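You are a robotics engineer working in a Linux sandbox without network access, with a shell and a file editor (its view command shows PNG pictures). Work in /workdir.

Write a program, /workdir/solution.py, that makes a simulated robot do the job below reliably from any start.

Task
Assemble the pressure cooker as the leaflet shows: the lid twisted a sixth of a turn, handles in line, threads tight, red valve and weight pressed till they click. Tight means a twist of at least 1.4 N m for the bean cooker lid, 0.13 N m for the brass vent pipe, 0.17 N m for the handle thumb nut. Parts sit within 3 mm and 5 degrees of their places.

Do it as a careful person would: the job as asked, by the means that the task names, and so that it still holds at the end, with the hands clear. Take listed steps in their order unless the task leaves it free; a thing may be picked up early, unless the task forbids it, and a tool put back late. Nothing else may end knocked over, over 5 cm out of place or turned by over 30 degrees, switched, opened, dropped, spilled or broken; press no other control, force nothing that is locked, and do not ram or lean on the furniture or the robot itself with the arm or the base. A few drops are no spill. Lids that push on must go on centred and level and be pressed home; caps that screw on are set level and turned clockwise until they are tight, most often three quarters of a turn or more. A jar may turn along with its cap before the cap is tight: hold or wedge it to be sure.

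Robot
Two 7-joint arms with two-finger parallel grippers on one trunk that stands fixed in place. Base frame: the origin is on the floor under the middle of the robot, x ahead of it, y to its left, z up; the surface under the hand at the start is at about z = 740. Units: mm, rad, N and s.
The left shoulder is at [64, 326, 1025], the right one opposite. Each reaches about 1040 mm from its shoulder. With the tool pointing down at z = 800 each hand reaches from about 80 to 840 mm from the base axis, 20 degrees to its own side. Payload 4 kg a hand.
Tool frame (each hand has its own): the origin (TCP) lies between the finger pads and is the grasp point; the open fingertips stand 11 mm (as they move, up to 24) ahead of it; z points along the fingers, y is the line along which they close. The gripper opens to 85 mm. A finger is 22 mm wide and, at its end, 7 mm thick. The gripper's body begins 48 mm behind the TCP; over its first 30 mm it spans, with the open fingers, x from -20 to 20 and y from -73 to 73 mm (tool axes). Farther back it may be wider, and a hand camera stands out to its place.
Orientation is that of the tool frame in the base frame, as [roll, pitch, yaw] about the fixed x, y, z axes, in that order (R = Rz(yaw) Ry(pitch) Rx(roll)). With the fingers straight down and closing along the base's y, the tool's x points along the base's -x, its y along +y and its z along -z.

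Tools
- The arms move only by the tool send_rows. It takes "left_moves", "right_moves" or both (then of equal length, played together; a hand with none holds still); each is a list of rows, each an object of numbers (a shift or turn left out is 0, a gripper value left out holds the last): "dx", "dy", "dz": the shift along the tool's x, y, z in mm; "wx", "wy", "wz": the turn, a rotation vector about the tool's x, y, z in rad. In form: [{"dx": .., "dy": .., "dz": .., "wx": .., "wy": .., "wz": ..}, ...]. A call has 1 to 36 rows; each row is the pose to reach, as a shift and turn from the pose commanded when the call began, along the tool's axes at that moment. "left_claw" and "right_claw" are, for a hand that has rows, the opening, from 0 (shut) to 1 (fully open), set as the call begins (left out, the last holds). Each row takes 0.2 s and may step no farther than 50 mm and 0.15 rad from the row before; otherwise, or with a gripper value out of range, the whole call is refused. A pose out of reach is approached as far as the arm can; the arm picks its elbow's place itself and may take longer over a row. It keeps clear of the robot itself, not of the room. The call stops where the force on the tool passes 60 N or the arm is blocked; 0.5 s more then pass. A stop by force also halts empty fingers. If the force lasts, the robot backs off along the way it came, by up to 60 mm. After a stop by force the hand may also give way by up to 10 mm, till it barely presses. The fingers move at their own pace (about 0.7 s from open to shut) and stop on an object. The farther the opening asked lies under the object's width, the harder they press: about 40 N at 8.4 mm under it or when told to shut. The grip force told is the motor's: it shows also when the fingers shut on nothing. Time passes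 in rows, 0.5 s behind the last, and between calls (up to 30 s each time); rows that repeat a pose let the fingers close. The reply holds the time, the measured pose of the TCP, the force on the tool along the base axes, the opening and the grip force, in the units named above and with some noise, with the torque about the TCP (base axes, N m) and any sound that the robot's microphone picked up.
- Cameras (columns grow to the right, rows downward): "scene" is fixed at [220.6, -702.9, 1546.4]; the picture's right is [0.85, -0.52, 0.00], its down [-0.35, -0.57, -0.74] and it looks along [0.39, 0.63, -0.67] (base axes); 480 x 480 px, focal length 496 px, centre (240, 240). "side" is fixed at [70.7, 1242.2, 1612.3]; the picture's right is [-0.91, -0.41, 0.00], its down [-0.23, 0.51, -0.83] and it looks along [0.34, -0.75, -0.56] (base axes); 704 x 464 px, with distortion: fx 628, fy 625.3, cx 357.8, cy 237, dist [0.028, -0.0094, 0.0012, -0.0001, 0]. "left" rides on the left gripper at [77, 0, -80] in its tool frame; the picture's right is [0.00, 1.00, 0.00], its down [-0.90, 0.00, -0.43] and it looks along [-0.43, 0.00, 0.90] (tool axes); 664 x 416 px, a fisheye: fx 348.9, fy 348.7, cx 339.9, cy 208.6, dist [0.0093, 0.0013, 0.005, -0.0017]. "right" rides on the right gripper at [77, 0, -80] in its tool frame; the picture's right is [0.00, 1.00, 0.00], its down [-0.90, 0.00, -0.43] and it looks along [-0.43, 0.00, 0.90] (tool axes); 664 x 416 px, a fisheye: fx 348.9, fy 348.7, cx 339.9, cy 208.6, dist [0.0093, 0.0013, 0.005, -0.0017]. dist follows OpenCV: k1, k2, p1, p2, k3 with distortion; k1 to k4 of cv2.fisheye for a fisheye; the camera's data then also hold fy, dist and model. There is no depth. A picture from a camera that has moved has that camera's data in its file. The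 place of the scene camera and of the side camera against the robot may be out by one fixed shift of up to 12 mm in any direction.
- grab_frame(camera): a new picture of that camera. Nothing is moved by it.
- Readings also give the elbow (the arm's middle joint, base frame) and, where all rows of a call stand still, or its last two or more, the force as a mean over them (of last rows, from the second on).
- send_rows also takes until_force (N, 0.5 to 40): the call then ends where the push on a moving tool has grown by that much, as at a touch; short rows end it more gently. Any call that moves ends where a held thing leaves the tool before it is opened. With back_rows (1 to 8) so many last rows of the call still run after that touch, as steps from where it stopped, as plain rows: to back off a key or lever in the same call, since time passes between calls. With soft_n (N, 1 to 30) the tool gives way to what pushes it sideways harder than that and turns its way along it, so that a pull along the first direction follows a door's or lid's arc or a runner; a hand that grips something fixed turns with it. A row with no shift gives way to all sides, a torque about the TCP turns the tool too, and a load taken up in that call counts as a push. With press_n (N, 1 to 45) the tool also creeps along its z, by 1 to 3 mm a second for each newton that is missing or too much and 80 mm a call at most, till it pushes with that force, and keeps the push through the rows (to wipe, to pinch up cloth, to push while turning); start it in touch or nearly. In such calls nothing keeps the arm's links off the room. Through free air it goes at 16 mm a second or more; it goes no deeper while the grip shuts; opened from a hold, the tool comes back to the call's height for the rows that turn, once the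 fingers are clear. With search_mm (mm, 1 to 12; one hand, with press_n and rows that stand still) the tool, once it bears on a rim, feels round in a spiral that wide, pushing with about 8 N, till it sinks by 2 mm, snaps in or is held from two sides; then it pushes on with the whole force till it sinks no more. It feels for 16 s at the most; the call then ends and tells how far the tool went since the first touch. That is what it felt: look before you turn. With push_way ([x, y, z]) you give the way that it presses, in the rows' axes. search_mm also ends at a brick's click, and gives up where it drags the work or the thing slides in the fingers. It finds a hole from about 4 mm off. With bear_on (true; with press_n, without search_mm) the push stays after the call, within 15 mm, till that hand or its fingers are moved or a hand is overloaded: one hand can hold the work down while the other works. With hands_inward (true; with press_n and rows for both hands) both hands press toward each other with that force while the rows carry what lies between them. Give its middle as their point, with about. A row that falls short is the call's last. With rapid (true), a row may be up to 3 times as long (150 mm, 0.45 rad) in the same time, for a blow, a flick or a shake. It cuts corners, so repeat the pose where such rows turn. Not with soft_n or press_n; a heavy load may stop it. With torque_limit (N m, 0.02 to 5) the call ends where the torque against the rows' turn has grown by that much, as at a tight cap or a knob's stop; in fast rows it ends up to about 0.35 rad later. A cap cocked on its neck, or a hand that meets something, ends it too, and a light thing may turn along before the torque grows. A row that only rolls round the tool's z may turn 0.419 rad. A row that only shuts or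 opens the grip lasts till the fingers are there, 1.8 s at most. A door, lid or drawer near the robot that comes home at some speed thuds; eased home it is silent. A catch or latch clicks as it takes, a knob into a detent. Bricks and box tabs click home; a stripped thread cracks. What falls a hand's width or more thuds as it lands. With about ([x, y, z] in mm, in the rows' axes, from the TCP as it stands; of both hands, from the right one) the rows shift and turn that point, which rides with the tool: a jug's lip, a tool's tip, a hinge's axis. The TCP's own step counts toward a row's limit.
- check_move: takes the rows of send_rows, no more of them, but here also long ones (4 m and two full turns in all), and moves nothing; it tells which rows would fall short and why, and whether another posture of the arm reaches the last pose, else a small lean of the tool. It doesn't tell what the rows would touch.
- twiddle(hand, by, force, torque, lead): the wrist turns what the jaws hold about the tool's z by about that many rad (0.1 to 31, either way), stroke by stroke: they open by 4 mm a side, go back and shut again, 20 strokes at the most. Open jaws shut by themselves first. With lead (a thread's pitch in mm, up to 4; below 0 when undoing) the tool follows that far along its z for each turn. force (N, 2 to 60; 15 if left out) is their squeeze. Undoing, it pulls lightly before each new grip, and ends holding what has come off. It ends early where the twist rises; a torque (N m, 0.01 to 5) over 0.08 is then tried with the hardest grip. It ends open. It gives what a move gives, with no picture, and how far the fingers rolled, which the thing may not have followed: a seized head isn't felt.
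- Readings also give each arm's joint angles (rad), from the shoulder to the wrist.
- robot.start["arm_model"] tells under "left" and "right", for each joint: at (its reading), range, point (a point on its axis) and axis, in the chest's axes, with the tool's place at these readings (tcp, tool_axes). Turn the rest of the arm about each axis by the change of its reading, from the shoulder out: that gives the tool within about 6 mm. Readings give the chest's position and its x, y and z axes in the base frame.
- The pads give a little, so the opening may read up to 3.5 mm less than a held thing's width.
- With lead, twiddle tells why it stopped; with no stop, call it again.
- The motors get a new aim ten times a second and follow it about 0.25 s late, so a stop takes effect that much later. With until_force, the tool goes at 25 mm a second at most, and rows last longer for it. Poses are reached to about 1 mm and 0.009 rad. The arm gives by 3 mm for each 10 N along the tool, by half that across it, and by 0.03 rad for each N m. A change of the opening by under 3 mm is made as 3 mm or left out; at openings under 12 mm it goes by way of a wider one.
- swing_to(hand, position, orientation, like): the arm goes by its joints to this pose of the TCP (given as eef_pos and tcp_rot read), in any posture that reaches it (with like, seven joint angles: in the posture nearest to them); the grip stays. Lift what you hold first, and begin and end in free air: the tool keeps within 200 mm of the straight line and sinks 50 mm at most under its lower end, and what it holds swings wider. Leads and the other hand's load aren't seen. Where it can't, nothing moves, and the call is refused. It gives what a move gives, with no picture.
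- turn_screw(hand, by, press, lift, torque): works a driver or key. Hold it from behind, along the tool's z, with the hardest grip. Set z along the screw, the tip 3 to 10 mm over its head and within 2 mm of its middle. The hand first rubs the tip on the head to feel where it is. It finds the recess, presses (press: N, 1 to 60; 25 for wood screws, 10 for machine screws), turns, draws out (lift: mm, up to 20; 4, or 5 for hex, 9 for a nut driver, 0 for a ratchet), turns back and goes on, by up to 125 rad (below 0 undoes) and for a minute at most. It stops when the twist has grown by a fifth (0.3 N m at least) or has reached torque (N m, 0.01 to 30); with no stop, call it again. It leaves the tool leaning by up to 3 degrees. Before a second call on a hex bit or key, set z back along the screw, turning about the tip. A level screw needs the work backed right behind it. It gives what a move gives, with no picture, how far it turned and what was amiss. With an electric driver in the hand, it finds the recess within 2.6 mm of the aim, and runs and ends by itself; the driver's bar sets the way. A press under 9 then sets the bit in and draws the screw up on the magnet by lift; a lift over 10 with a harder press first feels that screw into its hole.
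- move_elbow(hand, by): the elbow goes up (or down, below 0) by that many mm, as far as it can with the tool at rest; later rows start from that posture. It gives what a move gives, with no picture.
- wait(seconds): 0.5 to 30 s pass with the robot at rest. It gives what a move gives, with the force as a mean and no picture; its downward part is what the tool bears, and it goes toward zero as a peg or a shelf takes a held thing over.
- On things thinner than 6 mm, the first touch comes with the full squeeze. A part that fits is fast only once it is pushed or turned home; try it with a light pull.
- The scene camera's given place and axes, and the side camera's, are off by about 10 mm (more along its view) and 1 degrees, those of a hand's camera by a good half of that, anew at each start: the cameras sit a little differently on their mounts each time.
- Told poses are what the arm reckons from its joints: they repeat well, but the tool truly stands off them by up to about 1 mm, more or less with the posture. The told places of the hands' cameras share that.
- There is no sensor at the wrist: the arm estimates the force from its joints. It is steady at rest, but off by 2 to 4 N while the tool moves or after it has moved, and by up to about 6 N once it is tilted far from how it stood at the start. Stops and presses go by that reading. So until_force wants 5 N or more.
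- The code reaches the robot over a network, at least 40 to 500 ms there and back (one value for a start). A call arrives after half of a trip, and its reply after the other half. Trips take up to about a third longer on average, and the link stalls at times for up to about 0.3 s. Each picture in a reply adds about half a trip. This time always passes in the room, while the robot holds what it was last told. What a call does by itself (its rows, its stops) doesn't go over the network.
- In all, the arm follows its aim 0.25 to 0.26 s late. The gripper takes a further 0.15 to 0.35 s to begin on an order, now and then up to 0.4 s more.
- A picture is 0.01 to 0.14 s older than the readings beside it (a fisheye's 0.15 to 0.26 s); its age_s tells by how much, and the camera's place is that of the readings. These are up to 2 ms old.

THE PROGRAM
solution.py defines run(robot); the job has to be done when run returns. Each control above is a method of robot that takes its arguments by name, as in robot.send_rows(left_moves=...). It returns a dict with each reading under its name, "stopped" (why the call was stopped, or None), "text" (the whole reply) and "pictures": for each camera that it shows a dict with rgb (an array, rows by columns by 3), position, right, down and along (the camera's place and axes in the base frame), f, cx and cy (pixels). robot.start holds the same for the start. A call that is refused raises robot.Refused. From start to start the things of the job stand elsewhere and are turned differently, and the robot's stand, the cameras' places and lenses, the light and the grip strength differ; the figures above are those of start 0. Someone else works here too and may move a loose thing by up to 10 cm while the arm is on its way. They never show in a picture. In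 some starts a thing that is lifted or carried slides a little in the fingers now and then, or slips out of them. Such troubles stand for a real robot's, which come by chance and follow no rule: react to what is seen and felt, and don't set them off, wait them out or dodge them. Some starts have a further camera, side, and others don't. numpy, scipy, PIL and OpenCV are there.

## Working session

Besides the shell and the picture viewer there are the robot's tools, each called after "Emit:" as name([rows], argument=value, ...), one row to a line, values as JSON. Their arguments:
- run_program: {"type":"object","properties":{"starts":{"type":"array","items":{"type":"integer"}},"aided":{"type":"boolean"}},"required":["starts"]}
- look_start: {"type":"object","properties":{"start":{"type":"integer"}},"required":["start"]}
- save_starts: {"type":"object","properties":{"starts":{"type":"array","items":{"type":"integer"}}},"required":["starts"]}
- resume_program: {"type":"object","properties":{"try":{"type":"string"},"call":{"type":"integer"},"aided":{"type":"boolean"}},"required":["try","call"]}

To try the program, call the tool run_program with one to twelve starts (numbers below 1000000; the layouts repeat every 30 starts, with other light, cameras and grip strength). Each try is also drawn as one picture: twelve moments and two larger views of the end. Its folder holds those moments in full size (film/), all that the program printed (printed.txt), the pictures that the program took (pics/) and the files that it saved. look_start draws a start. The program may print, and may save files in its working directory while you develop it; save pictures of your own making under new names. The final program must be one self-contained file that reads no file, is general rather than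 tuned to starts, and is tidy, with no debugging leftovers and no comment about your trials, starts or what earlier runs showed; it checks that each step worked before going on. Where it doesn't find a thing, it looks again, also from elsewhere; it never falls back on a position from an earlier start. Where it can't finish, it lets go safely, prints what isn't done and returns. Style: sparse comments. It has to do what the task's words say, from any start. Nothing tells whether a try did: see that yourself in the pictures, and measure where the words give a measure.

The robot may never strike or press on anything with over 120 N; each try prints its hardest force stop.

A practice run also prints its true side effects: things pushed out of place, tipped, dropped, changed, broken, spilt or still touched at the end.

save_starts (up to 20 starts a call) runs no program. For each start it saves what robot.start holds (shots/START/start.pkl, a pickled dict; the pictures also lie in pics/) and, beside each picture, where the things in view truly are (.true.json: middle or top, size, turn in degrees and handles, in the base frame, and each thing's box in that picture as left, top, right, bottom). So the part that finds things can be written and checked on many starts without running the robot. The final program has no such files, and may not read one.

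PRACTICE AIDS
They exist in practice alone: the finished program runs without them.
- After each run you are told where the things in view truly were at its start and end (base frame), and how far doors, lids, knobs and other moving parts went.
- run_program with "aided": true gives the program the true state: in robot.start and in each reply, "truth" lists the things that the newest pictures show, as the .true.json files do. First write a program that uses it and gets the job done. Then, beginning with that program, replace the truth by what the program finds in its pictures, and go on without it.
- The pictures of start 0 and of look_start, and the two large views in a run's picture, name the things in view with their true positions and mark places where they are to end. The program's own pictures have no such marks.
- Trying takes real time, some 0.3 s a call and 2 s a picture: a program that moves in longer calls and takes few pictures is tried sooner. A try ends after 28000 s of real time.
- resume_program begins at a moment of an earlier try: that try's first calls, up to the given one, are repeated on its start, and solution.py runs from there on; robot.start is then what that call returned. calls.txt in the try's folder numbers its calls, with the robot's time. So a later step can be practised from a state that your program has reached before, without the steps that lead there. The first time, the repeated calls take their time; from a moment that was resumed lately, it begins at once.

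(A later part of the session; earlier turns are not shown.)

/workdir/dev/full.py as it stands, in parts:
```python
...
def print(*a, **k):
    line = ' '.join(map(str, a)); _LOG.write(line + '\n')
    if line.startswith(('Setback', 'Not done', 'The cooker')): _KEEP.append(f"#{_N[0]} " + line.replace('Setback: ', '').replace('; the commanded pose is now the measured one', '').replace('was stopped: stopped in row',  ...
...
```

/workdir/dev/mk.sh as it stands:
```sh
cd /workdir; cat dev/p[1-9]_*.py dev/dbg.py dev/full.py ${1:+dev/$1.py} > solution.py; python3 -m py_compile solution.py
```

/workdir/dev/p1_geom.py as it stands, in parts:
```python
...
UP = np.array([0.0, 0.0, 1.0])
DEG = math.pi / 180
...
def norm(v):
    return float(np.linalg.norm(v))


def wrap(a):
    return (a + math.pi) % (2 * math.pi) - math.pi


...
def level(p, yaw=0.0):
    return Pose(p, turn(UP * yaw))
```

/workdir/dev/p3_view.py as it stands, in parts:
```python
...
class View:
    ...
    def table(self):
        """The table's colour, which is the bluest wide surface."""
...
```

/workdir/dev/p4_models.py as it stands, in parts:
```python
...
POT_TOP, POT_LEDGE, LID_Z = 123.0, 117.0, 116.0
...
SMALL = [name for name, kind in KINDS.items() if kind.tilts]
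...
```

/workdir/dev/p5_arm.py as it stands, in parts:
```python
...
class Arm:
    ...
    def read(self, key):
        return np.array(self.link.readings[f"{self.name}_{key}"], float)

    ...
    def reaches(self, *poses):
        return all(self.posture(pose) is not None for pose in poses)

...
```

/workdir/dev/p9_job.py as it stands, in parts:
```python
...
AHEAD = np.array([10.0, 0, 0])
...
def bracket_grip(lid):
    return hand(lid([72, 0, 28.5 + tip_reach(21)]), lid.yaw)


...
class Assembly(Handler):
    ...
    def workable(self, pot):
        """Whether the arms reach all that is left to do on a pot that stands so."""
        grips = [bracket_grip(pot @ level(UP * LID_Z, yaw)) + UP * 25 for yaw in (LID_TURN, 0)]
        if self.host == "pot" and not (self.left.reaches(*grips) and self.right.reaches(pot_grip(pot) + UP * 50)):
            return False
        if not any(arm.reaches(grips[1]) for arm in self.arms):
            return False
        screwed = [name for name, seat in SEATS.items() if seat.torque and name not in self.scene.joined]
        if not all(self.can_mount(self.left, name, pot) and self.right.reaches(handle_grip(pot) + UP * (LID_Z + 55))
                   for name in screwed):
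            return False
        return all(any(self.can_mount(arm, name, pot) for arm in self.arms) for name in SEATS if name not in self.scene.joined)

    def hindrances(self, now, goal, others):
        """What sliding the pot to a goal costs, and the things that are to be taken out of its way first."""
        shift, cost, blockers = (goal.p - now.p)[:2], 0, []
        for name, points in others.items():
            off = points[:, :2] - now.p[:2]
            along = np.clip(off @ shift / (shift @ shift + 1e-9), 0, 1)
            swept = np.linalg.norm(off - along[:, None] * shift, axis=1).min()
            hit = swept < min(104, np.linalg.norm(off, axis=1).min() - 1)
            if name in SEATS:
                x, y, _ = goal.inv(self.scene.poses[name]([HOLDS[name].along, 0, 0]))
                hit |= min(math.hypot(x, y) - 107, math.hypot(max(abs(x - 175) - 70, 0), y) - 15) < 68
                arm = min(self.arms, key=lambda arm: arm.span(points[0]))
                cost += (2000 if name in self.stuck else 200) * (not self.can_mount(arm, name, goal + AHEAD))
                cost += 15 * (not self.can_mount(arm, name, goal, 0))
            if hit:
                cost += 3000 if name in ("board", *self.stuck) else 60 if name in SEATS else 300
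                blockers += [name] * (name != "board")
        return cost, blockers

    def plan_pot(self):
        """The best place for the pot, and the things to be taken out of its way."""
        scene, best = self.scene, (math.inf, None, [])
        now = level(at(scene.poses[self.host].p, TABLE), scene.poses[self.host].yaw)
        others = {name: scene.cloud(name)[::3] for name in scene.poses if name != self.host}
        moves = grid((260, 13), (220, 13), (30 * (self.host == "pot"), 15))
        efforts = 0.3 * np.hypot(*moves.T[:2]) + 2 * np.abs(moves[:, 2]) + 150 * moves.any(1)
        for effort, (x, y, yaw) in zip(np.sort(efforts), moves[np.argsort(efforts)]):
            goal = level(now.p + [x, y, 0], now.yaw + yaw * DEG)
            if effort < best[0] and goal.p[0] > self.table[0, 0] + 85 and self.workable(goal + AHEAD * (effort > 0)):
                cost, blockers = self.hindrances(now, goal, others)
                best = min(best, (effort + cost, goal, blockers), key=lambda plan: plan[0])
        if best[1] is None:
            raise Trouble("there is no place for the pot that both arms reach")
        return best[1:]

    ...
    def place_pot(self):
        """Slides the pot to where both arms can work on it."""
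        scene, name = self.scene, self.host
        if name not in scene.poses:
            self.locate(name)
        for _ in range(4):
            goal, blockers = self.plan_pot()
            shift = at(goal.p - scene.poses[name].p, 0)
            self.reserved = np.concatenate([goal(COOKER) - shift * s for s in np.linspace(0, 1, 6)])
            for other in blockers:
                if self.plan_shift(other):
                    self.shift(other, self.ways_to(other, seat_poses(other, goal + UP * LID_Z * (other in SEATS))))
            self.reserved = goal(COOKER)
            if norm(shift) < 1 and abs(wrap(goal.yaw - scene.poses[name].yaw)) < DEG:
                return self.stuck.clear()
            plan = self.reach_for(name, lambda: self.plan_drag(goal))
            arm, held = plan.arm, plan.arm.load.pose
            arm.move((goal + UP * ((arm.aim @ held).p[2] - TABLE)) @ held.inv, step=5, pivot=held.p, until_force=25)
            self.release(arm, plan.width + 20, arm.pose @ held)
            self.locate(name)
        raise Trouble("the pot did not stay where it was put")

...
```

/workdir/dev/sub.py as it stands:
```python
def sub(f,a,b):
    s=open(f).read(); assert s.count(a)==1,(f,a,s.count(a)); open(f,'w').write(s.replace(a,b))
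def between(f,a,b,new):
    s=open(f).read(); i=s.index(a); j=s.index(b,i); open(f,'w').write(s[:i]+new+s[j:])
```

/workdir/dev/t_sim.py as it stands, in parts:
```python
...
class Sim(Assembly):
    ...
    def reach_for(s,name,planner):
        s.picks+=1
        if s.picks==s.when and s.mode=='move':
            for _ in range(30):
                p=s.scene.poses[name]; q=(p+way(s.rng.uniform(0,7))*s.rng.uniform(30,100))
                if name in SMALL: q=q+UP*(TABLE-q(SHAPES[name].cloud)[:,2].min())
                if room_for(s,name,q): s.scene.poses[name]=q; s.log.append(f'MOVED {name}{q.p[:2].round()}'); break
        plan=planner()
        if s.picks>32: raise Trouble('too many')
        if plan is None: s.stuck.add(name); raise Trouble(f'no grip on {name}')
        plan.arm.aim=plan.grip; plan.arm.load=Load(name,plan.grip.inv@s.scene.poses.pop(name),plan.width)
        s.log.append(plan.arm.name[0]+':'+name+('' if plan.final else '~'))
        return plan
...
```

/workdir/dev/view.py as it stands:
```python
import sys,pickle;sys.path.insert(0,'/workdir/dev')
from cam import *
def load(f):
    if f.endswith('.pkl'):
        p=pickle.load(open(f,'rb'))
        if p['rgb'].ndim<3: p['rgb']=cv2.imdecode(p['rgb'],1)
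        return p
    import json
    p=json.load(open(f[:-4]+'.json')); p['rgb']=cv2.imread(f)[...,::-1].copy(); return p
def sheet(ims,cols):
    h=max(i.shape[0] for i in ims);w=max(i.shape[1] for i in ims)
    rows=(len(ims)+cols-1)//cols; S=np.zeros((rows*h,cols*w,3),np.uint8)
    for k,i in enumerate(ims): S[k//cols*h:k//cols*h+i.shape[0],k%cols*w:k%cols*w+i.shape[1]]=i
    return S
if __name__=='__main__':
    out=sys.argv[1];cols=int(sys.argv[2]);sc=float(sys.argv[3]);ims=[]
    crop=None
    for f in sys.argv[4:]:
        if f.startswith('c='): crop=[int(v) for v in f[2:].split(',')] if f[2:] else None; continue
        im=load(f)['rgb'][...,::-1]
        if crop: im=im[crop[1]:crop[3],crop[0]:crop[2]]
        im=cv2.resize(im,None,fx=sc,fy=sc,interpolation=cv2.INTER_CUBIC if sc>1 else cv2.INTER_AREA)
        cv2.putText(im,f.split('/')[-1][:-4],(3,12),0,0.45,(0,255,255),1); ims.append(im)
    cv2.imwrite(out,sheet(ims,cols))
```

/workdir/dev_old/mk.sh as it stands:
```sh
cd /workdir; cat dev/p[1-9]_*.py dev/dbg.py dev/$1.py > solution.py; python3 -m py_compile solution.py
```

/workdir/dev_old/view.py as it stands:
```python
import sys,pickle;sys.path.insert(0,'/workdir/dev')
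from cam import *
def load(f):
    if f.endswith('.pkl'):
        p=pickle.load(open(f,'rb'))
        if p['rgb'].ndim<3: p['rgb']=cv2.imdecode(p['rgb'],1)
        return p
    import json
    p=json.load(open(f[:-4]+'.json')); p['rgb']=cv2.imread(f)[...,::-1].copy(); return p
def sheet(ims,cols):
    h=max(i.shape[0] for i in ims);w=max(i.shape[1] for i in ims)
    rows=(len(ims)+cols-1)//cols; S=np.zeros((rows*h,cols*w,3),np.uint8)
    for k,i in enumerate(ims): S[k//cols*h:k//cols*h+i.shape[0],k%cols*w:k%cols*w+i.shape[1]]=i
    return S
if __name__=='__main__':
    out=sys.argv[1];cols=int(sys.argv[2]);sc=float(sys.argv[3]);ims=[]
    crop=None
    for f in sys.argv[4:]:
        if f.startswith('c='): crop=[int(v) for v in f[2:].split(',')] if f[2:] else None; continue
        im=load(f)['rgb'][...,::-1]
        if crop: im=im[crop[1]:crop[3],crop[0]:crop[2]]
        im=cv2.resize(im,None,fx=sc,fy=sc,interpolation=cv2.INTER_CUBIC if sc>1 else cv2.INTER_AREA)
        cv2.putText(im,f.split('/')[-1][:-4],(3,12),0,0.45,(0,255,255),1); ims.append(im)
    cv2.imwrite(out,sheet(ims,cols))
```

View /tmp/a.png

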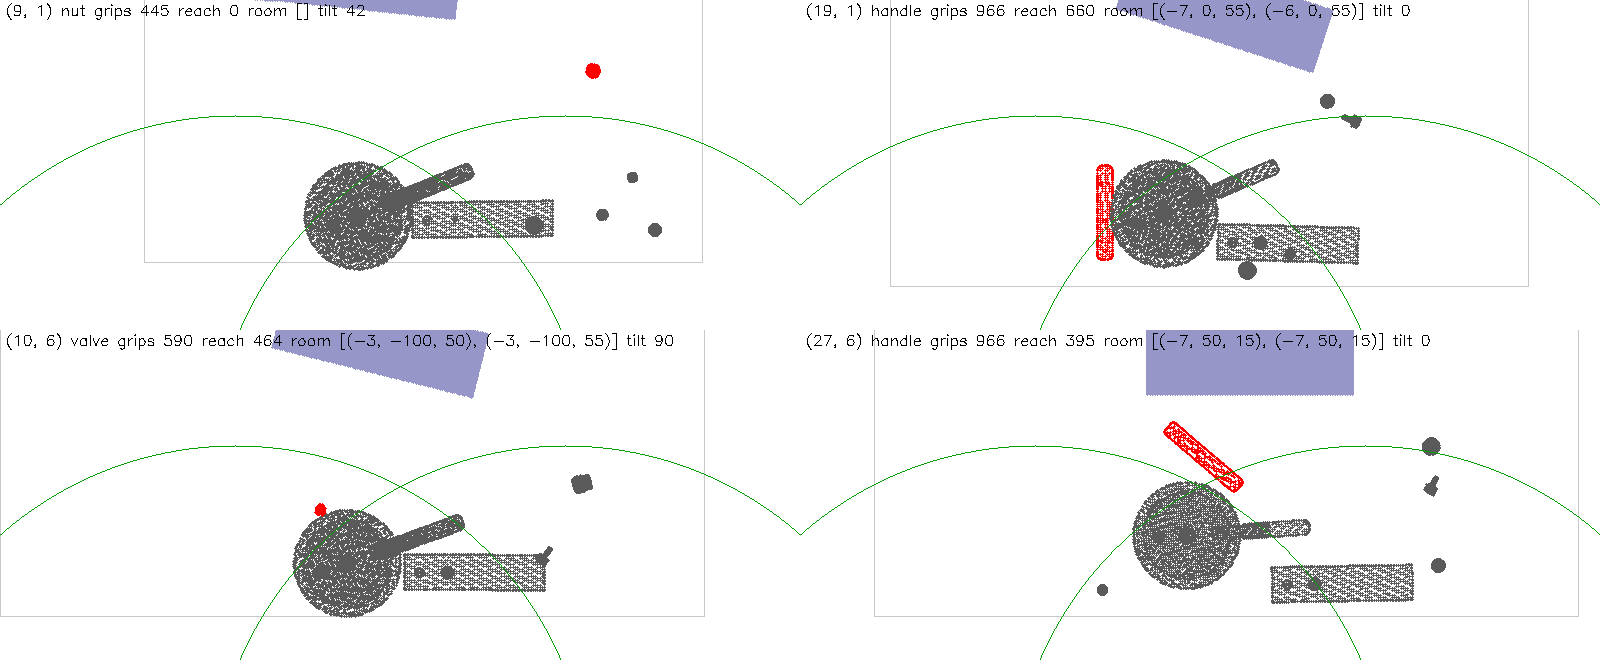

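```bash
cd /workdir/dev; cat > /tmp/ed.py <<'E'
exec(open('/workdir/dev/sub.py').read())
f='p9_job.py'
sub(f,'''        if not any(arm.reaches(grips[1]) for arm in self.arms):
            return False
''','')
between(f,'''            if effort < best[0] and goal.p[0]''','''        if best[1] is None:''','''            if effort > best[0] or goal.p[0] < self.table[0, 0] + 85:
                continue
            if self.host == "lid" and not any(arm.reaches(bracket_grip(goal) + UP * (LID_Z + 30)) for arm in self.arms):
                continue
            workable = self.workable(goal + AHEAD * (effort > 0))
            if workable or self.stuck:
                cost, blockers = self.hindrances(now, goal, others)
                best = min(best, (effort + cost + 2000 * (not workable), goal, blockers), key=lambda plan: plan[0])
''')
sub(f,"cost += (2000 if name in self.stuck else 200)","cost += (900 if name in self.stuck else 200)")
sub(f,"cost += 3000 if name in (\"board\", *self.stuck)","cost += 4000 if name in (\"board\", *self.stuck)")
sub(f,'''            if norm(shift) < 1 and abs(wrap(goal.yaw - scene.poses[name].yaw)) < DEG:
                return self.stuck.clear()
''','''            self.stuck.clear()
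            if norm(shift) < 1 and abs(wrap(goal.yaw - scene.poses[name].yaw)) < DEG:
                return
''')
sub('t_sim.py',"                if name in SMALL: q=q+UP","                if name in SMALL and p.tilt<1: q=level(q.p,q.yaw)\n                if name in SMALL: q=q+UP")
E
python3 /tmp/ed.py; export OMP_NUM_THREADS=1; time timeout 560 python3 t_sim.py 600 "[(9,1),(19,1),(10,6),(27,6),(2,2),(9,6)]" | sed 's/.*\(DROP\|MOVED\)/\1/' | cut -c1-330; sh mk.sh
```

```text
MOVED nut[ 858 -382] r:nut~ >[ 615 -555] r:ring l:lid l:handle r:nut r:valve r:washer r:pipe r:weight
MOVED handle[499 190] !no grip on handle r:lid~ [638  33]/-67 l:handle~ >[555 255] r:lid~ [573  72]/-67 l:handle r:nut~ >[ 570 -405] r:nut r:valve r:washer r:pipe~ >[ 600 -420]90 r:pipe~ >[ 570 -420] r:pipe r:weight
DROP handle[795  51] !dropped !no grip on handle !no grip on handle !no grip on handle !no grip on handle !no grip on handle !no grip on handle !no grip on handle
DROP valve[651 157] !dropped !no grip on valve !no grip on valve !no grip on valve !no grip on valve !no grip on valve !no grip on valve !no grip on valve
DROP valve[ 604 -122] !dropped !no grip on valve l:lid~ [667  89]/-84 r:valve~ >[ 645 -300] l:lid~ [589  37]/-84 r:valve r:washer r:pipe~ >[ 600 -525]90 r:pipe~ >[ 495 -555] r:pipe r:weight
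DROP pipe[632 -46] !dropped !no grip on pipe l:lid~ [646 149]/-68 l:pipe~ >[555 330] l:lid~ [581  84]/-68 l:pipe r:weight
6 [0.667, 15.833, 76.869] [  1.   19.  141.7]
real	4m10.105s
user	7m34.938s
sys	0m0.950s
```

```bash
cd /workdir; sh dev/mk.sh
```

```text
(no output)
```

Emit:
run_program(starts=[121,122,123,124,125,126,127,128,129,131,132,133], aided=true)

```text
start 121: the program ran to its end; ended at 1493 s after 593 calls; force stops 0; side effects: none; picture: runs/051_start121/film.png
truly, at the start (base frame, mm): bean cooker pot middle [689.0, 6.0, 801.0], turned -97.0 degrees; cooker sealing ring middle [686.0, -366.0, 745.0], turned -81.0 degrees; cooker lid handle middle [505.0, 169.0, 749.0], turned 98.0 degrees; valve washer middle [490.0, -134.0, 759.0], turned -87.0 degrees; bean cooker lid middle [777.0, 425.0, 773.0], turned 40.0 degrees; handle thumb nut middle [471.0, -318.0, 756.0], turned 161.0 degrees; red safety valve middle [639.0, -381.0, 750.0], turned -104.0 degrees; brass vent pipe middle [700.0, -401.0, 749.0], turned 3.0 degrees; valve weight middle [627.0, -491.0, 756.0], turned 156.0 degrees; valve board middle [494.0, -189.0, 753.0], turned -87.0 degrees
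truly, at the end (base frame, mm): bean cooker pot middle [598.0, -28.0, 801.0], turned -79.0 degrees; cooker sealing ring middle [584.0, 42.0, 862.0], turned -41.0 degrees; cooker lid handle middle [614.0, -107.0, 900.0], turned -79.0 degrees; valve washer middle [585.0, 42.0, 899.0], turned -71.0 degrees; bean cooker lid middle [591.0, 13.0, 888.0], turned -79.0 degrees; handle thumb nut middle [599.0, -32.0, 915.0], turned 178.0 degrees; red safety valve middle [575.0, 96.0, 897.0], turned -61.0 degrees; brass vent pipe middle [585.0, 42.0, 918.0], turned 34.0 degrees; valve weight middle [585.0, 42.0, 930.0], turned -156.0 degrees; valve board middle [494.0, -189.0, 753.0], turned -87.0 degrees
#593 The cooker is assembled.
cpu 110 lid 1/-0/0 han 0/0 nut 1/1 val 1/0 was 1/1 pip 1/1 wei 1/0

start 122: the program ran to its end; ended at 924 s after 427 calls; force stops 0; side effects: none; picture: runs/051_start122/film.png
truly, at the start (base frame, mm): bean cooker pot middle [708.0, -99.0, 801.0], turned -99.0 degrees; cooker sealing ring middle [780.0, -418.0, 745.0], turned -9.0 degrees; cooker lid handle middle [483.0, 74.0, 749.0], turned -79.0 degrees; valve washer middle [515.0, -245.0, 759.0], turned -90.0 degrees; bean cooker lid middle [691.0, 319.0, 773.0], turned -116.0 degrees; handle thumb nut middle [472.0, -417.0, 752.0], turned -22.0 degrees; red safety valve middle [448.0, -221.0, 750.0], turned -9.0 degrees; brass vent pipe middle [857.0, -436.0, 750.0], turned 179.0 degrees; valve weight middle [472.0, -138.0, 756.0], turned -40.0 degrees; valve board middle [515.0, -300.0, 753.0], turned -90.0 degrees
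truly, at the end (base frame, mm): bean cooker pot middle [598.0, -46.0, 801.0], turned -83.0 degrees; cooker sealing ring middle [597.0, -98.0, 861.0], turned -29.0 degrees; cooker lid handle middle [526.0, 255.0, 749.0], turned -60.0 degrees; valve washer middle [515.0, -245.0, 759.0], turned -90.0 degrees; bean cooker lid middle [691.0, 319.0, 773.0], turned -116.0 degrees; handle thumb nut middle [472.0, -417.0, 752.0], turned -22.0 degrees; red safety valve middle [448.0, -221.0, 750.0], turned -9.0 degrees; brass vent pipe middle [856.0, -434.0, 750.0], turned -179.0 degrees; valve weight middle [472.0, -138.0, 756.0], turned -40.0 degrees; valve board middle [515.0, -300.0, 753.0], turned -90.0 degrees
#124 the right arm row 17 (right hand): the held thing left the tool.
#174 the ring was not found.
#215 the ring was not found.
#256 the ring was not found.
#297 the ring was not found.
#338 the ring was not found.
#379 the ring was not found.
#420 the ring was not found.
#427 Not done: the ring, the lid, the handle, the nut, the valve, the washer, the pipe, the weight, taking the hand
cpu 62 lid 340/-116/-33 han 188/-36 nut 723/-47 val 676/-32 was 620/-24 pip 794/-52 wei 536/-58

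start 123: the program ran to its end; ended at 1762 s after 678 calls; force stops 0; side effects: none; picture: runs/051_start123/film.png
truly, at the start (base frame, mm): bean cooker pot middle [745.0, -20.0, 801.0], turned -104.0 degrees; cooker sealing ring middle [733.0, -373.0, 745.0], turned -75.0 degrees; cooker lid handle middle [542.0, 103.0, 749.0], turned -76.0 degrees; valve washer middle [545.0, -117.0, 759.0], turned -88.0 degrees; bean cooker lid middle [738.0, 416.0, 773.0], turned 121.0 degrees; handle thumb nut middle [658.0, -408.0, 753.0], turned 12.0 degrees; red safety valve middle [740.0, -357.0, 750.0], turned 92.0 degrees; brass vent pipe middle [694.0, -305.0, 750.0], turned -44.0 degrees; valve weight middle [573.0, -445.0, 756.0], turned 112.0 degrees; valve board middle [547.0, -172.0, 753.0], turned -88.0 degrees
truly, at the end (base frame, mm): bean cooker pot middle [529.0, 43.0, 801.0], turned -118.0 degrees; cooker sealing ring middle [562.0, 105.0, 862.0], turned -23.0 degrees; cooker lid handle middle [490.0, -27.0, 900.0], turned -118.0 degrees; valve washer middle [563.0, 106.0, 899.0], turned -22.0 degrees; bean cooker lid middle [549.0, 81.0, 888.0], turned -118.0 degrees; handle thumb nut middle [527.0, 40.0, 915.0], turned -8.0 degrees; red safety valve middle [589.0, 155.0, 897.0], turned -149.0 degrees; brass vent pipe middle [562.0, 106.0, 918.0], turned 131.0 degrees; valve weight middle [562.0, 106.0, 930.0], turned 167.0 degrees
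#678 The cooker is assembled.
cpu 120 lid 0/-0/0 han 1/0 nut 1/1 val 1/0 was 1/1 pip 1/1 wei 1/0

start 124: the program ran to its end; ended at 1840 s after 664 calls; force stops 0; side effects: none; picture: runs/051_start124/film.png
truly, at the start (base frame, mm): bean cooker pot middle [600.0, -32.0, 801.0], turned -90.0 degrees; cooker sealing ring middle [707.0, -404.0, 745.0], turned -65.0 degrees; cooker lid handle middle [424.0, 100.0, 749.0], turned -85.0 degrees; valve washer middle [459.0, -220.0, 759.0], turned -93.0 degrees; bean cooker lid middle [651.0, 401.0, 773.0], turned 27.0 degrees; handle thumb nut middle [411.0, -102.0, 746.0], turned -78.0 degrees; red safety valve middle [736.0, -146.0, 750.0], turned -131.0 degrees; brass vent pipe middle [586.0, -402.0, 749.0], turned 163.0 degrees; valve weight middle [401.0, -39.0, 756.0], turned -8.0 degrees; valve board middle [455.0, -275.0, 753.0], turned -93.0 degrees
truly, at the end (base frame, mm): bean cooker pot middle [583.0, -42.0, 801.0], turned -88.0 degrees; cooker sealing ring middle [580.0, 29.0, 862.0], turned -20.0 degrees; cooker lid handle middle [586.0, -121.0, 900.0], turned -87.0 degrees; valve washer middle [580.0, 30.0, 899.0], turned -150.0 degrees; bean cooker lid middle [582.0, 1.0, 888.0], turned -88.0 degrees; handle thumb nut middle [583.0, -45.0, 915.0], turned -119.0 degrees; red safety valve middle [579.0, 85.0, 897.0], turned -118.0 degrees; brass vent pipe middle [581.0, 30.0, 918.0], turned 16.0 degrees; valve weight middle [581.0, 30.0, 930.0], turned -42.0 degrees; valve board middle [455.0, -275.0, 753.0], turned -93.0 degrees
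#219 the handle did not stay in its place.
#461 the right arm row 12 (right hand): the held thing left the tool.
#664 The cooker is assembled.
cpu 108 lid 1/-0/0 han 2/0 nut 1/1 val 0/0 was 1/1 pip 0/1 wei 0/0

start 125: the program ran to its end; ended at 1826 s after 680 calls; force stops 0; side effects: none; picture: runs/051_start125/film.png
truly, at the start (base frame, mm): bean cooker pot middle [651.0, -19.0, 801.0], turned -96.0 degrees; cooker sealing ring middle [826.0, -387.0, 745.0], turned -123.0 degrees; cooker lid handle middle [432.0, 84.0, 749.0], turned -99.0 degrees; valve washer middle [451.0, -184.0, 759.0], turned -82.0 degrees; bean cooker lid middle [671.0, 408.0, 773.0], turned 115.0 degrees; handle thumb nut middle [602.0, -382.0, 746.0], turned 97.0 degrees; red safety valve middle [494.0, -446.0, 750.0], turned 27.0 degrees; brass vent pipe middle [439.0, -269.0, 759.0], turned 93.0 degrees; valve weight middle [863.0, -230.0, 759.0], turned 12.0 degrees; valve board middle [459.0, -239.0, 753.0], turned -82.0 degrees
truly, at the end (base frame, mm): bean cooker pot middle [570.0, -42.0, 801.0], turned -95.0 degrees; cooker sealing ring middle [577.0, 30.0, 862.0], turned -87.0 degrees; cooker lid handle middle [563.0, -123.0, 900.0], turned -95.0 degrees; valve washer middle [577.0, 29.0, 899.0], turned -70.0 degrees; bean cooker lid middle [574.0, 0.0, 888.0], turned -95.0 degrees; handle thumb nut middle [570.0, -46.0, 915.0], turned 118.0 degrees; red safety valve middle [581.0, 84.0, 897.0], turned 82.0 degrees; brass vent pipe middle [576.0, 29.0, 918.0], turned 7.0 degrees; valve weight middle [576.0, 29.0, 930.0], turned -36.0 degrees; valve board middle [459.0, -239.0, 753.0], turned -82.0 degrees
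#135 the left arm row 13 (left hand): the held thing left the tool.
#241 the left arm row 6 (left hand): the held thing left the tool.
#628 the right arm row 5 (right hand): the held thing left the tool.
#680 The cooker is assembled.
cpu 116 lid 0/-0/0 han 1/0 nut 0/1 val 0/0 was 0/1 pip 1/1 wei 1/0

start 126: the program ran to its end; ended at 1768 s after 719 calls; force stops 0; side effects: none; picture: runs/051_start126/film.png
truly, at the start (base frame, mm): bean cooker pot middle [650.0, -82.0, 801.0], turned -90.0 degrees; cooker sealing ring middle [696.0, -433.0, 745.0], turned -77.0 degrees; cooker lid handle middle [481.0, 98.0, 749.0], turned -82.0 degrees; valve washer middle [499.0, -249.0, 759.0], turned -91.0 degrees; bean cooker lid middle [693.0, 297.0, 773.0], turned 156.0 degrees; handle thumb nut middle [593.0, -453.0, 752.0], turned 134.0 degrees; red safety valve middle [794.0, -151.0, 750.0], turned 52.0 degrees; brass vent pipe middle [716.0, -321.0, 749.0], turned 1.0 degrees; valve weight middle [591.0, -317.0, 756.0], turned -136.0 degrees; valve board middle [498.0, -304.0, 753.0], turned -91.0 degrees
truly, at the end (base frame, mm): bean cooker pot middle [583.0, -53.0, 801.0], turned -89.0 degrees; cooker sealing ring middle [583.0, 20.0, 862.0], turned -36.0 degrees; cooker lid handle middle [588.0, -133.0, 900.0], turned -88.0 degrees; valve washer middle [583.0, 19.0, 899.0], turned -28.0 degrees; bean cooker lid middle [584.0, -10.0, 888.0], turned -88.0 degrees; handle thumb nut middle [585.0, -56.0, 915.0], turned 121.0 degrees; red safety valve middle [581.0, 74.0, 897.0], turned 77.0 degrees; brass vent pipe middle [583.0, 19.0, 918.0], turned 20.0 degrees; valve weight middle [591.0, -317.0, 756.0], turned -136.0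 degrees; valve board middle [498.0, -304.0, 753.0], turned -91.0 degrees; pressure cooker leaflet middle [967.0, -175.0, 873.0], turned -80.0 degrees
#653 the right arm fell short.
#661 the right arm fell short.
#666 the right arm fell short.
#675 the right arm fell short.
#680 the right arm fell short.
#688 the right arm fell short.
#693 the right arm fell short.
#701 the right arm fell short.
#706 the right arm fell short.
#714 the right arm fell short.
#719 the right arm fell short.
#719 Not done: the weight, taking the hands away.
cpu 132 lid 1/-0/1 han 1/0 nut 1/1 val 0/0 was 0/1 pip 0/1 wei 336/-174

start 127: the program ran to its end; ended at 1892 s after 695 calls; force stops 0; side effects: none; picture: runs/051_start127/film.png
truly, at the start (base frame, mm): bean cooker pot middle [621.0, 5.0, 801.0], turned -93.0 degrees; cooker sealing ring middle [642.0, -308.0, 745.0], turned -88.0 degrees; cooker lid handle middle [426.0, 226.0, 749.0], turned -87.0 degrees; valve washer middle [465.0, -145.0, 759.0], turned -90.0 degrees; bean cooker lid middle [615.0, 388.0, 773.0], turned 165.0 degrees; handle thumb nut middle [418.0, -344.0, 751.0], turned 5.0 degrees; red safety valve middle [464.0, -25.0, 750.0], turned 119.0 degrees; brass vent pipe middle [540.0, -347.0, 748.0], turned 128.0 degrees; valve weight middle [696.0, -383.0, 766.0], turned -62.0 degrees; valve board middle [465.0, -200.0, 753.0], turned -90.0 degrees
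truly, at the end (base frame, mm): bean cooker pot middle [577.0, -43.0, 801.0], turned -91.0 degrees; cooker sealing ring middle [577.0, 27.0, 862.0], turned -44.0 degrees; cooker lid handle middle [576.0, -123.0, 900.0], turned -91.0 degrees; valve washer middle [578.0, 28.0, 899.0], turned -162.0 degrees; bean cooker lid middle [578.0, -1.0, 888.0], turned -91.0 degrees; handle thumb nut middle [577.0, -47.0, 915.0], turned -4.0 degrees; red safety valve middle [579.0, 83.0, 897.0], turned 60.0 degrees; brass vent pipe middle [578.0, 28.0, 918.0], turned -4.0 degrees; valve weight middle [578.0, 28.0, 930.0], turned -14.0 degrees; valve board middle [465.0, -200.0, 753.0], turned -90.0 degrees
#509 the right arm row 12 (right hand): the held thing left the tool.
#627 the right arm row 6 (right hand): the held thing left the tool.
#695 The cooker is assembled.
cpu 137 lid 1/-0/0 han 1/0 nut 0/1 val 0/0 was 1/1 pip 1/1 wei 1/0

start 128: the program ran to its end; ended at 1758 s after 662 calls; force stops 0; side effects: none; picture: runs/051_start128/film.png
truly, at the start (base frame, mm): bean cooker pot middle [738.0, -131.0, 801.0], turned -85.0 degrees; cooker sealing ring middle [744.0, -478.0, 745.0], turned -91.0 degrees; cooker lid handle middle [554.0, 3.0, 749.0], turned -110.0 degrees; valve washer middle [542.0, -323.0, 759.0], turned -88.0 degrees; bean cooker lid middle [727.0, 251.0, 773.0], turned 4.0 degrees; handle thumb nut middle [745.0, -382.0, 756.0], turned -79.0 degrees; red safety valve middle [519.0, -182.0, 750.0], turned 155.0 degrees; brass vent pipe middle [673.0, -491.0, 751.0], turned 43.0 degrees; valve weight middle [536.0, -514.0, 766.0], turned -47.0 degrees; valve board middle [544.0, -378.0, 753.0], turned -88.0 degrees
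truly, at the end (base frame, mm): bean cooker pot middle [594.0, -36.0, 801.0], turned -82.0 degrees; cooker sealing ring middle [583.0, 35.0, 862.0], turned -37.0 degrees; cooker lid handle middle [606.0, -115.0, 900.0], turned -81.0 degrees; valve washer middle [583.0, 36.0, 899.0], turned -23.0 degrees; bean cooker lid middle [588.0, 6.0, 888.0], turned -81.0 degrees; handle thumb nut middle [595.0, -39.0, 915.0], turned -64.0 degrees; red safety valve middle [575.0, 89.0, 897.0], turned 131.0 degrees; brass vent pipe middle [583.0, 35.0, 918.0], turned -59.0 degrees; valve weight middle [583.0, 35.0, 930.0], turned 21.0 degrees; valve board middle [544.0, -378.0, 753.0], turned -88.0 degrees
#71 the right arm row 6 (right hand): the held thing left the tool.
#503 the right arm row 5 (right hand): the held thing left the tool.
#662 The cooker is assembled.
cpu 124 lid 1/-0/1 han 1/0 nut 0/1 val 0/0 was 1/1 pip 1/1 wei 1/0

start 129: the program ran to its end; ended at 1646 s after 654 calls; force stops 0; side effects: none; picture: runs/051_start129/film.png
truly, at the start (base frame, mm): bean cooker pot middle [759.0, 65.0, 801.0], turned -83.0 degrees; cooker sealing ring middle [775.0, -251.0, 745.0], turned -84.0 degrees; cooker lid handle middle [587.0, 231.0, 749.0], turned -99.0 degrees; valve washer middle [561.0, -110.0, 759.0], turned -89.0 degrees; bean cooker lid middle [705.0, 511.0, 773.0], turned 79.0 degrees; handle thumb nut middle [782.0, -355.0, 752.0], turned 66.0 degrees; red safety valve middle [693.0, -293.0, 760.0], turned 166.0 degrees; brass vent pipe middle [511.0, 18.0, 749.0], turned -27.0 degrees; valve weight middle [549.0, -268.0, 766.0], turned 23.0 degrees; valve board middle [562.0, -165.0, 753.0], turned -89.0 degrees
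truly, at the end (base frame, mm): bean cooker pot middle [592.0, 21.0, 801.0], turned -67.0 degrees; cooker sealing ring middle [565.0, 87.0, 862.0], turned -46.0 degrees; cooker lid handle middle [621.0, -53.0, 900.0], turned -68.0 degrees; valve washer middle [564.0, 86.0, 899.0], turned -82.0 degrees; bean cooker lid middle [575.0, 60.0, 888.0], turned -68.0 degrees; handle thumb nut middle [593.0, 17.0, 915.0], turned 150.0 degrees; red safety valve middle [544.0, 138.0, 897.0], turned -161.0 degrees; brass vent pipe middle [564.0, 87.0, 918.0], turned -75.0 degrees; valve weight middle [564.0, 87.0, 930.0], turned 54.0 degrees
#654 The cooker is assembled.
cpu 130 lid 0/-0/-1 han 1/0 nut 1/1 val 0/0 was 1/1 pip 0/1 wei 0/0

start 131: the program ran to its end; ended at 1596 s after 603 calls; force stops 0; side effects: none; picture: runs/051_start131/film.png
truly, at the start (base frame, mm): bean cooker pot middle [701.0, -138.0, 801.0], turned -85.0 degrees; cooker sealing ring middle [750.0, -581.0, 745.0], turned 79.0 degrees; cooker lid handle middle [513.0, -27.0, 749.0], turned 105.0 degrees; valve washer middle [529.0, -238.0, 759.0], turned -91.0 degrees; bean cooker lid middle [723.0, 208.0, 773.0], turned 87.0 degrees; handle thumb nut middle [547.0, -477.0, 746.0], turned -165.0 degrees; red safety valve middle [741.0, -382.0, 750.0], turned 148.0 degrees; brass vent pipe middle [580.0, -548.0, 749.0], turned -88.0 degrees; valve weight middle [793.0, -377.0, 756.0], turned -48.0 degrees; valve board middle [529.0, -293.0, 753.0], turned -91.0 degrees
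truly, at the end (base frame, mm): bean cooker pot middle [587.0, -66.0, 801.0], turned -68.0 degrees; cooker sealing ring middle [560.0, 0.0, 862.0], turned 135.0 degrees; cooker lid handle middle [617.0, -140.0, 900.0], turned -68.0 degrees; valve washer middle [560.0, 0.0, 899.0], turned -29.0 degrees; bean cooker lid middle [571.0, -27.0, 888.0], turned -68.0 degrees; handle thumb nut middle [588.0, -69.0, 915.0], turned -133.0 degrees; red safety valve middle [539.0, 51.0, 897.0], turned -169.0 degrees; brass vent pipe middle [560.0, 0.0, 918.0], turned 155.0 degrees; valve weight middle [560.0, 0.0, 930.0], turned -4.0 degrees; valve board middle [529.0, -293.0, 753.0], turned -91.0 degrees
#603 The cooker is assembled.
cpu 109 lid 0/-0/0 han 1/0 nut 1/1 val 1/0 was 0/1 pip 0/1 wei 0/0

start 132: the program ran to its end; ended at 1566 s after 608 calls; force stops 0; side effects: none; picture: runs/051_start132/film.png
truly, at the start (base frame, mm): bean cooker pot middle [650.0, -132.0, 801.0], turned -90.0 degrees; cooker sealing ring middle [764.0, -524.0, 745.0], turned 0.0 degrees; cooker lid handle middle [500.0, 134.0, 749.0], turned 95.0 degrees; valve washer middle [515.0, -295.0, 759.0], turned -90.0 degrees; bean cooker lid middle [688.0, 234.0, 773.0], turned 109.0 degrees; handle thumb nut middle [625.0, -605.0, 746.0], turned 14.0 degrees; red safety valve middle [451.0, -351.0, 750.0], turned -156.0 degrees; brass vent pipe middle [449.0, -426.0, 749.0], turned -105.0 degrees; valve weight middle [707.0, -358.0, 756.0], turned 151.0 degrees; valve board middle [515.0, -350.0, 753.0], turned -90.0 degrees
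truly, at the end (base frame, mm): bean cooker pot middle [582.0, -48.0, 801.0], turned -88.0 degrees; cooker sealing ring middle [579.0, 23.0, 862.0], turned 47.0 degrees; cooker lid handle middle [587.0, -128.0, 900.0], turned -87.0 degrees; valve washer middle [580.0, 23.0, 899.0], turned -35.0 degrees; bean cooker lid middle [581.0, -6.0, 888.0], turned -88.0 degrees; handle thumb nut middle [583.0, -52.0, 915.0], turned 68.0 degrees; red safety valve middle [578.0, 78.0, 897.0], turned -122.0 degrees; brass vent pipe middle [580.0, 23.0, 918.0], turned 119.0 degrees; valve weight middle [580.0, 23.0, 930.0], turned -168.0 degrees; valve board middle [515.0, -350.0, 753.0], turned -90.0 degrees
#608 The cooker is assembled.
cpu 101 lid 1/-0/0 han 1/0 nut 0/1 val 0/0 was 0/1 pip 0/1 wei 0/0

start 133: the program ran to its end; ended at 1715 s after 674 calls; force stops 0; side effects: none; picture: runs/051_start133/film.png
truly, at the start (base frame, mm): bean cooker pot middle [695.0, -35.0, 801.0], turned -93.0 degrees; cooker sealing ring middle [696.0, -374.0, 745.0], turned -101.0 degrees; cooker lid handle middle [524.0, 179.0, 749.0], turned -104.0 degrees; valve washer middle [524.0, -151.0, 759.0], turned -91.0 degrees; bean cooker lid middle [729.0, 351.0, 773.0], turned 175.0 degrees; handle thumb nut middle [844.0, -392.0, 746.0], turned 26.0 degrees; red safety valve middle [620.0, -244.0, 750.0], turned -140.0 degrees; brass vent pipe middle [454.0, -406.0, 749.0], turned 94.0 degrees; valve weight middle [743.0, -296.0, 766.0], turned -177.0 degrees; valve board middle [523.0, -206.0, 753.0], turned -91.0 degrees
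truly, at the end (base frame, mm): bean cooker pot middle [550.0, -17.0, 801.0], turned -91.0 degrees; cooker sealing ring middle [551.0, 55.0, 862.0], turned -57.0 degrees; cooker lid handle middle [550.0, -97.0, 900.0], turned -91.0 degrees; valve washer middle [551.0, 55.0, 899.0], turned -81.0 degrees; bean cooker lid middle [551.0, 25.0, 888.0], turned -91.0 degrees; handle thumb nut middle [550.0, -21.0, 915.0], turned 59.0 degrees; red safety valve middle [552.0, 109.0, 897.0], turned -23.0 degrees; brass vent pipe middle [551.0, 54.0, 918.0], turned -49.0 degrees; valve weight middle [551.0, 54.0, 930.0], turned -135.0 degrees; valve board middle [523.0, -206.0, 753.0], turned -91.0 degrees
#674 The cooker is assembled.
cpu 124 lid 1/-0/0 han 1/0 nut 0/1 val 0/0 was 1/1 pip 1/1 wei 1/0
```

```bash
cd /workdir; W=210 dev/L 051 126 636 668; grep -A8 "^653\b" runs/051_start126/calls.txt | head -3; W=200 S=1 dev/L 051 124 165 235; W=200 dev/L 051 122 120 136
```

```text
  #636 1594.2 send l  p[430.2,460.0,1079.8] F[-0.4,0.0,-1.2] M[-0.12,0.07,-0.1] g85.1/0.2 
  #637 1595.2 send r  p[583.2,-316.9,929.0] F[1.0,-1.1,0.6] M[0.0,-0.04,0.07] g48.1/0.0 
  #638 1596.7 send r {'claw': 0.73} p[583.2,-316.9,929.0] F[1.0,-1.1,0.7] M[0.01,-0.04,0.08] g62.1/0.1 
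  #639 1597.7 send r  p[583.2,-317.0,929.0] F[0.9,-1.0,0.7] M[-0.01,-0.05,0.08] g62.1/0.1 
  #640 1598.9 send r  p[582.8,-317.8,946.0] F[1.0,0.7,2.0] M[-0.27,-0.06,0.09] g62.1/0.1 right hand out of reach,approached as far as the arm can: row 3 (row 3: joint 6 at its end (1 is at the shoulder); short 
Setback: the right arm fell short.
== mount weight [#640 t1598.9]
   miss weight inf -143.3
   miss weight inf -143.3
== insert weight [#640 t1598.9]
  #641 1605.4 send r {'claw': 1.0} p[593.0,-316.6,845.8] F[-0.2,-0.8,2.5] M[-0.2,0.16,0.13] g85.1/0.0 
  #642 look right
  #643 1609.6 send r {'claw': 1.0} p[590.3,-318.1,913.9] F[-0.1,-0.9,0.0] M[-0.21,-0.09,-0.01] g85.1/0.0 
  #644 look right
  #645 1613.9 send r {'claw': 1.0} p[591.0,-316.5,825.2] F[0.1,-1.7,-0.2] M[0.03,-0.06,0.02] g85.1/0.0 
  #646 look right
   examine weight: [ 590.9 -317.2  771.4] yaw 176.5 tilt 180.0 err [-0.1 -0.2 -0.6] [#646 t1613.9]
  #647 1621.3 send r {'claw': 0.56} p[589.2,-317.8,909.8] F[-1.0,-1.2,1.4] M[-0.02,-0.17,-0.1] g48.1/0.0 
  #648 1622.2 send r {'claw': 0.56} p[588.1,-317.3,910.5] F[0.0,-0.9,0.8] M[-0.24,-0.03,-0.2] g48.1/0.0 right hand out of reach,approached as far as the arm can: row 1 (row 1: joint 6 at its end (1 is at the sh
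Setback: the right arm fell short.
== recover  [#648 t1622.2]
  #649 1623.2 send l  p[430.2,460.1,1079.8] F[0.0,-0.2,-1.9] M[-0.11,0.1,-0.03] g85.1/0.1 
  #650 1624.1 send r  p[588.1,-317.0,910.5] F[0.0,-0.9,0.7] M[-0.23,-0.03,-0.21] g48.1/0.0 
  #651 1625.3 send r {'claw': 0.73} p[588.1,-317.1,910.5] F[0.0,-1.0,0.9] M[-0.23,-0.04,-0.21] g62.1/0.1 
  #652 1626.3 send r  p[588.1,-317.0,910.5] F[0.1,-1.0,0.8] M[-0.22,-0.03,-0.21] g62.1/0.0 
  #653 1627.5 send r  p[587.5,-317.7,928.6] F[1.5,-0.6,1.5] M[-0.1,-0.14,0.01] g62.1/0.1 right hand out of reach,approached as far as the arm can: row 3 (row 3: joint 6 at its end (1 is at the shoulder); short 
Setback: the right arm fell short.
== mount weight [#653 t1627.5]
   miss weight inf -142.9
   miss weight inf -142.9
== insert weight [#653 t1627.5]
  #654 1633.8 send r {'claw': 1.0} p[592.8,-317.2,821.5] F[0.8,0.3,0.4] M[-0.36,0.13,0.09] g85.1/0.0 
  #655 look right
  #656 1638.2 send r {'claw': 1.0} p[590.9,-316.7,914.6] F[1.0,-1.1,0.1] M[-0.01,0.03,-0.16] g85.1/0.1 
  #657 look right
  #658 1642.3 send r {'claw': 1.0} p[590.2,-317.2,849.8] F[0.3,-1.7,0.3] M[0.13,0.1,-0.02] g85.1/0.1 
  #659 look right
   examine weight: [ 590.7 -317.2  771.1] yaw 177.5 tilt 180.0 err [-0.3 -0.2 -0.8] [#659 t1642.3]
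  #660 1649.4 send r {'claw': 0.56} p[590.5,-317.6,910.8] F[0.1,-0.1,2.2] M[-0.1,-0.35,-0.02] g48.1/0.0 
  #661 1650.3 send r {'claw': 0.56} p[589.1,-317.8,911.1] F[2.3,0.3,2.1] M[-0.23,0.01,0.06] g48.1/0.0 right hand out of reach,approached as far as the arm can: row 2 (row 2: joint 6 at its end (1 is at the shou
Setback: the right arm fell short.
== recover  [#661 t1650.3]
  #662 1651.3 send l  p[430.3,460.0,1079.8] F[-0.1,-0.2,-0.9] M[-0.04,0.08,-0.08] g85.1/0.0 
  #663 1652.3 send r  p[589.1,-317.9,911.0] F[2.2,0.2,1.8] M[-0.22,0.02,0.05] g48.1/0.0 
  #664 1653.5 send r {'claw': 0.73} p[589.1,-317.9,911.1] F[2.3,0.2,2.0] M[-0.23,0.02,0.06] g62.1/0.0 
  #665 1654.4 send r  p[589.1,-317.9,911.0] F[2.2,0.3,2.0] M[-0.23,0.01,0.06] g62.1/0.0 
  #666 1655.4 send r  p[588.2,-317.8,927.0] F[0.9,-0.7,0.5] M[-0.24,0.04,-0.14] g62.1/0.1 right hand out of reach,approached as far as the arm can: row 2 (row 2: joint 6 at its end (1 is at the shoulder); short
Setback: the right arm fell short.
== mount weight [#666 t1655.4]
   miss weight inf -143.2
   miss weight inf -143.2
== insert weight [#666 t1655.4]
  #667 1661.5 send r {'claw': 1.0} p[592.1,-316.3,845.6] F[-0.1,-0.5,0.6] M[-0.1,-0.01,-0.05] g85.1/0.1 
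  #668 1662.7 send r {'claw': 1.0} p[591.3,-317.4,849.1] F[1.5,-0.5,1.2] M[0.0,0.15,-0.2] g85.1/0.0 
653 1627.5 s send_rows
654 1633.8 s send_rows
655 1633.8 s grab_frame
   examine lid: [579.   29.5 856. ] yaw -87.3 tilt 0.0 err [0.  0.5 1. ] 0.7 [#193 t456.4]
   closed 0.4 pot err [-0.2  1.5 -0.2] 0.4
== mount handle [#193 t456.4]
   miss handle 276.8 -153.0
   miss handle 276.8 -153.0
== insert handle [#193 t456.4]
   examine handle: [417.5 176.6 739.7] yaw -85.0 tilt 0.0 err [ 0.1  0.4 -0.3] 0.0 [#199 t471.7]
   examine handle: [417.6 176.5 740. ] yaw -85.0 tilt 0.0 err [ 0.3  0.3 -0. ] 0.0 [#207 t490.3]
   examine handle: [417.6 176.6 739.8] yaw -85.0 tilt 0.0 err [ 0.3  0.4 -0.2] 0.0 [#216 t512.9]
Setback: the handle did not stay in its place.
== recover  [#219 t521.6]
== mount handle [#226 t537.0]
   miss handle 276.5 -152.0
   miss handle 276.5 -152.0
== insert handle [#226 t537.0]
   examine handle: [417.4 176.5 739.7] yaw -85.0 tilt 0.0 err [ 0.1  0.3 -0.3] 0.0 [#233 t554.6]
  #120 310.3 send r  p[589.5,-45.1,1013.6] F[0.4,-0.5,-0.3] M[0.1,0.02,0.12] g9.2/38.3 
  #121 look right
  #122 315.3 send r  p[589.9,-45.1,1013.1] F[2.2,0.8,-1.5] M[-0.08,0.32,-0.19] g9.2/37.5 
  #123 look right
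   examine pot: [589.   25.4 740.9] yaw -83.1 tilt 0.0 err [-0.3  0.4  1.4] -0.1 [#123 t315.3]
  #124 320.6 send r  p[526.1,-4.9,964.1] F[2.3,0.4,-0.4] M[-0.11,0.37,0.08] g0.0/28.8 row 17: the held thing left the tool; the commanded pose is now the measured one
Setback: the right arm was stopped: row 17: the held thing left the tool; the commanded pose is now the measured one.
== recover  [#124 t320.6]
  #125 321.9 send l  p[429.9,459.9,1080.0] F[-1.6,0.2,1.1] M[-0.11,-0.31,-0.01] g84.8/0.1 
  #126 323.2 send r  p[526.1,-4.7,964.3] F[2.0,0.4,-0.3] M[-0.1,0.31,0.06] g0.0/28.7 
  #127 324.9 send r {'claw': 0.35} p[526.1,-4.7,964.3] F[2.0,0.5,-0.4] M[-0.12,0.32,0.05] g30.0/0.0 
  #128 326.2 send r  p[526.1,-4.7,964.3] F[2.1,0.3,-0.1] M[-0.07,0.31,0.06] g30.0/0.1 
  #129 328.9 send r  p[525.8,-5.1,1024.2] F[2.4,-0.7,-1.8] M[0.22,0.32,-0.12] g30.0/0.1 
  #130 332.8 send r  p[429.7,-459.6,1079.9] F[1.4,-0.7,0.5] M[0.05,0.22,0.05] g30.0/0.0 
  #131 334.0 swin r  p[429.6,-459.6,1079.9] F[1.5,-0.6,0.4] M[0.04,0.23,0.06] g30.0/0.1 
== seal  [#131 t334.0]
  #132 341.4 send r {'claw': 1.0} p[584.9,-90.5,908.8] F[0.6,0.9,-0.2] M[-0.11,0.13,-0.12] g85.2/0.0 
  #133 343.1 send r {'claw': 1.0} p[593.5,-68.2,899.2] F[1.4,0.0,0.6] M[0.12,0.11,-0.04] g85.2/0.0 
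  #134 look right
  #135 348.0 send r {'claw': 1.0} p[593.2,-68.3,898.9] F[1.8,-0.7,-0.3] M[0.15,0.27,-0.05] g85.2/0.0 
  #136 look right
```

```bash
cd /workdir; ls runs/051_start122 | grep -E "v01[2-6]" | tr '\n' ' '; python3 - <<'E'
import pickle,glob
f=sorted(glob.glob('/workdir/runs/051_start122/v01[3-6]*.pkl'))
print(pickle.load(open(f[3],'rb'))['truth']['ring'])
E
R=runs/051_start122; python3 dev/view.py /tmp/a.png 3 0.7 $(ls $R/v01[3-6]*.pkl | head -6)
```

```text
v0121.pkl v0123.pkl v0134.pkl v0136.pkl v0138.pkl v0142.pkl v0144.pkl v0146.pkl v0150.pkl v0152.pkl v0154.pkl v0156.pkl v0160.pkl v0162.pkl v0164.pkl v0168.pkl {'name': 'cooker sealing ring', 'centre': [597.0, -98.0, 861.0], 'size': [196.0, 196.0, 10.0], 'yaw': -29.0, 'tilt': 8, 'foot_top_z': [837.0, 885.0]}
```

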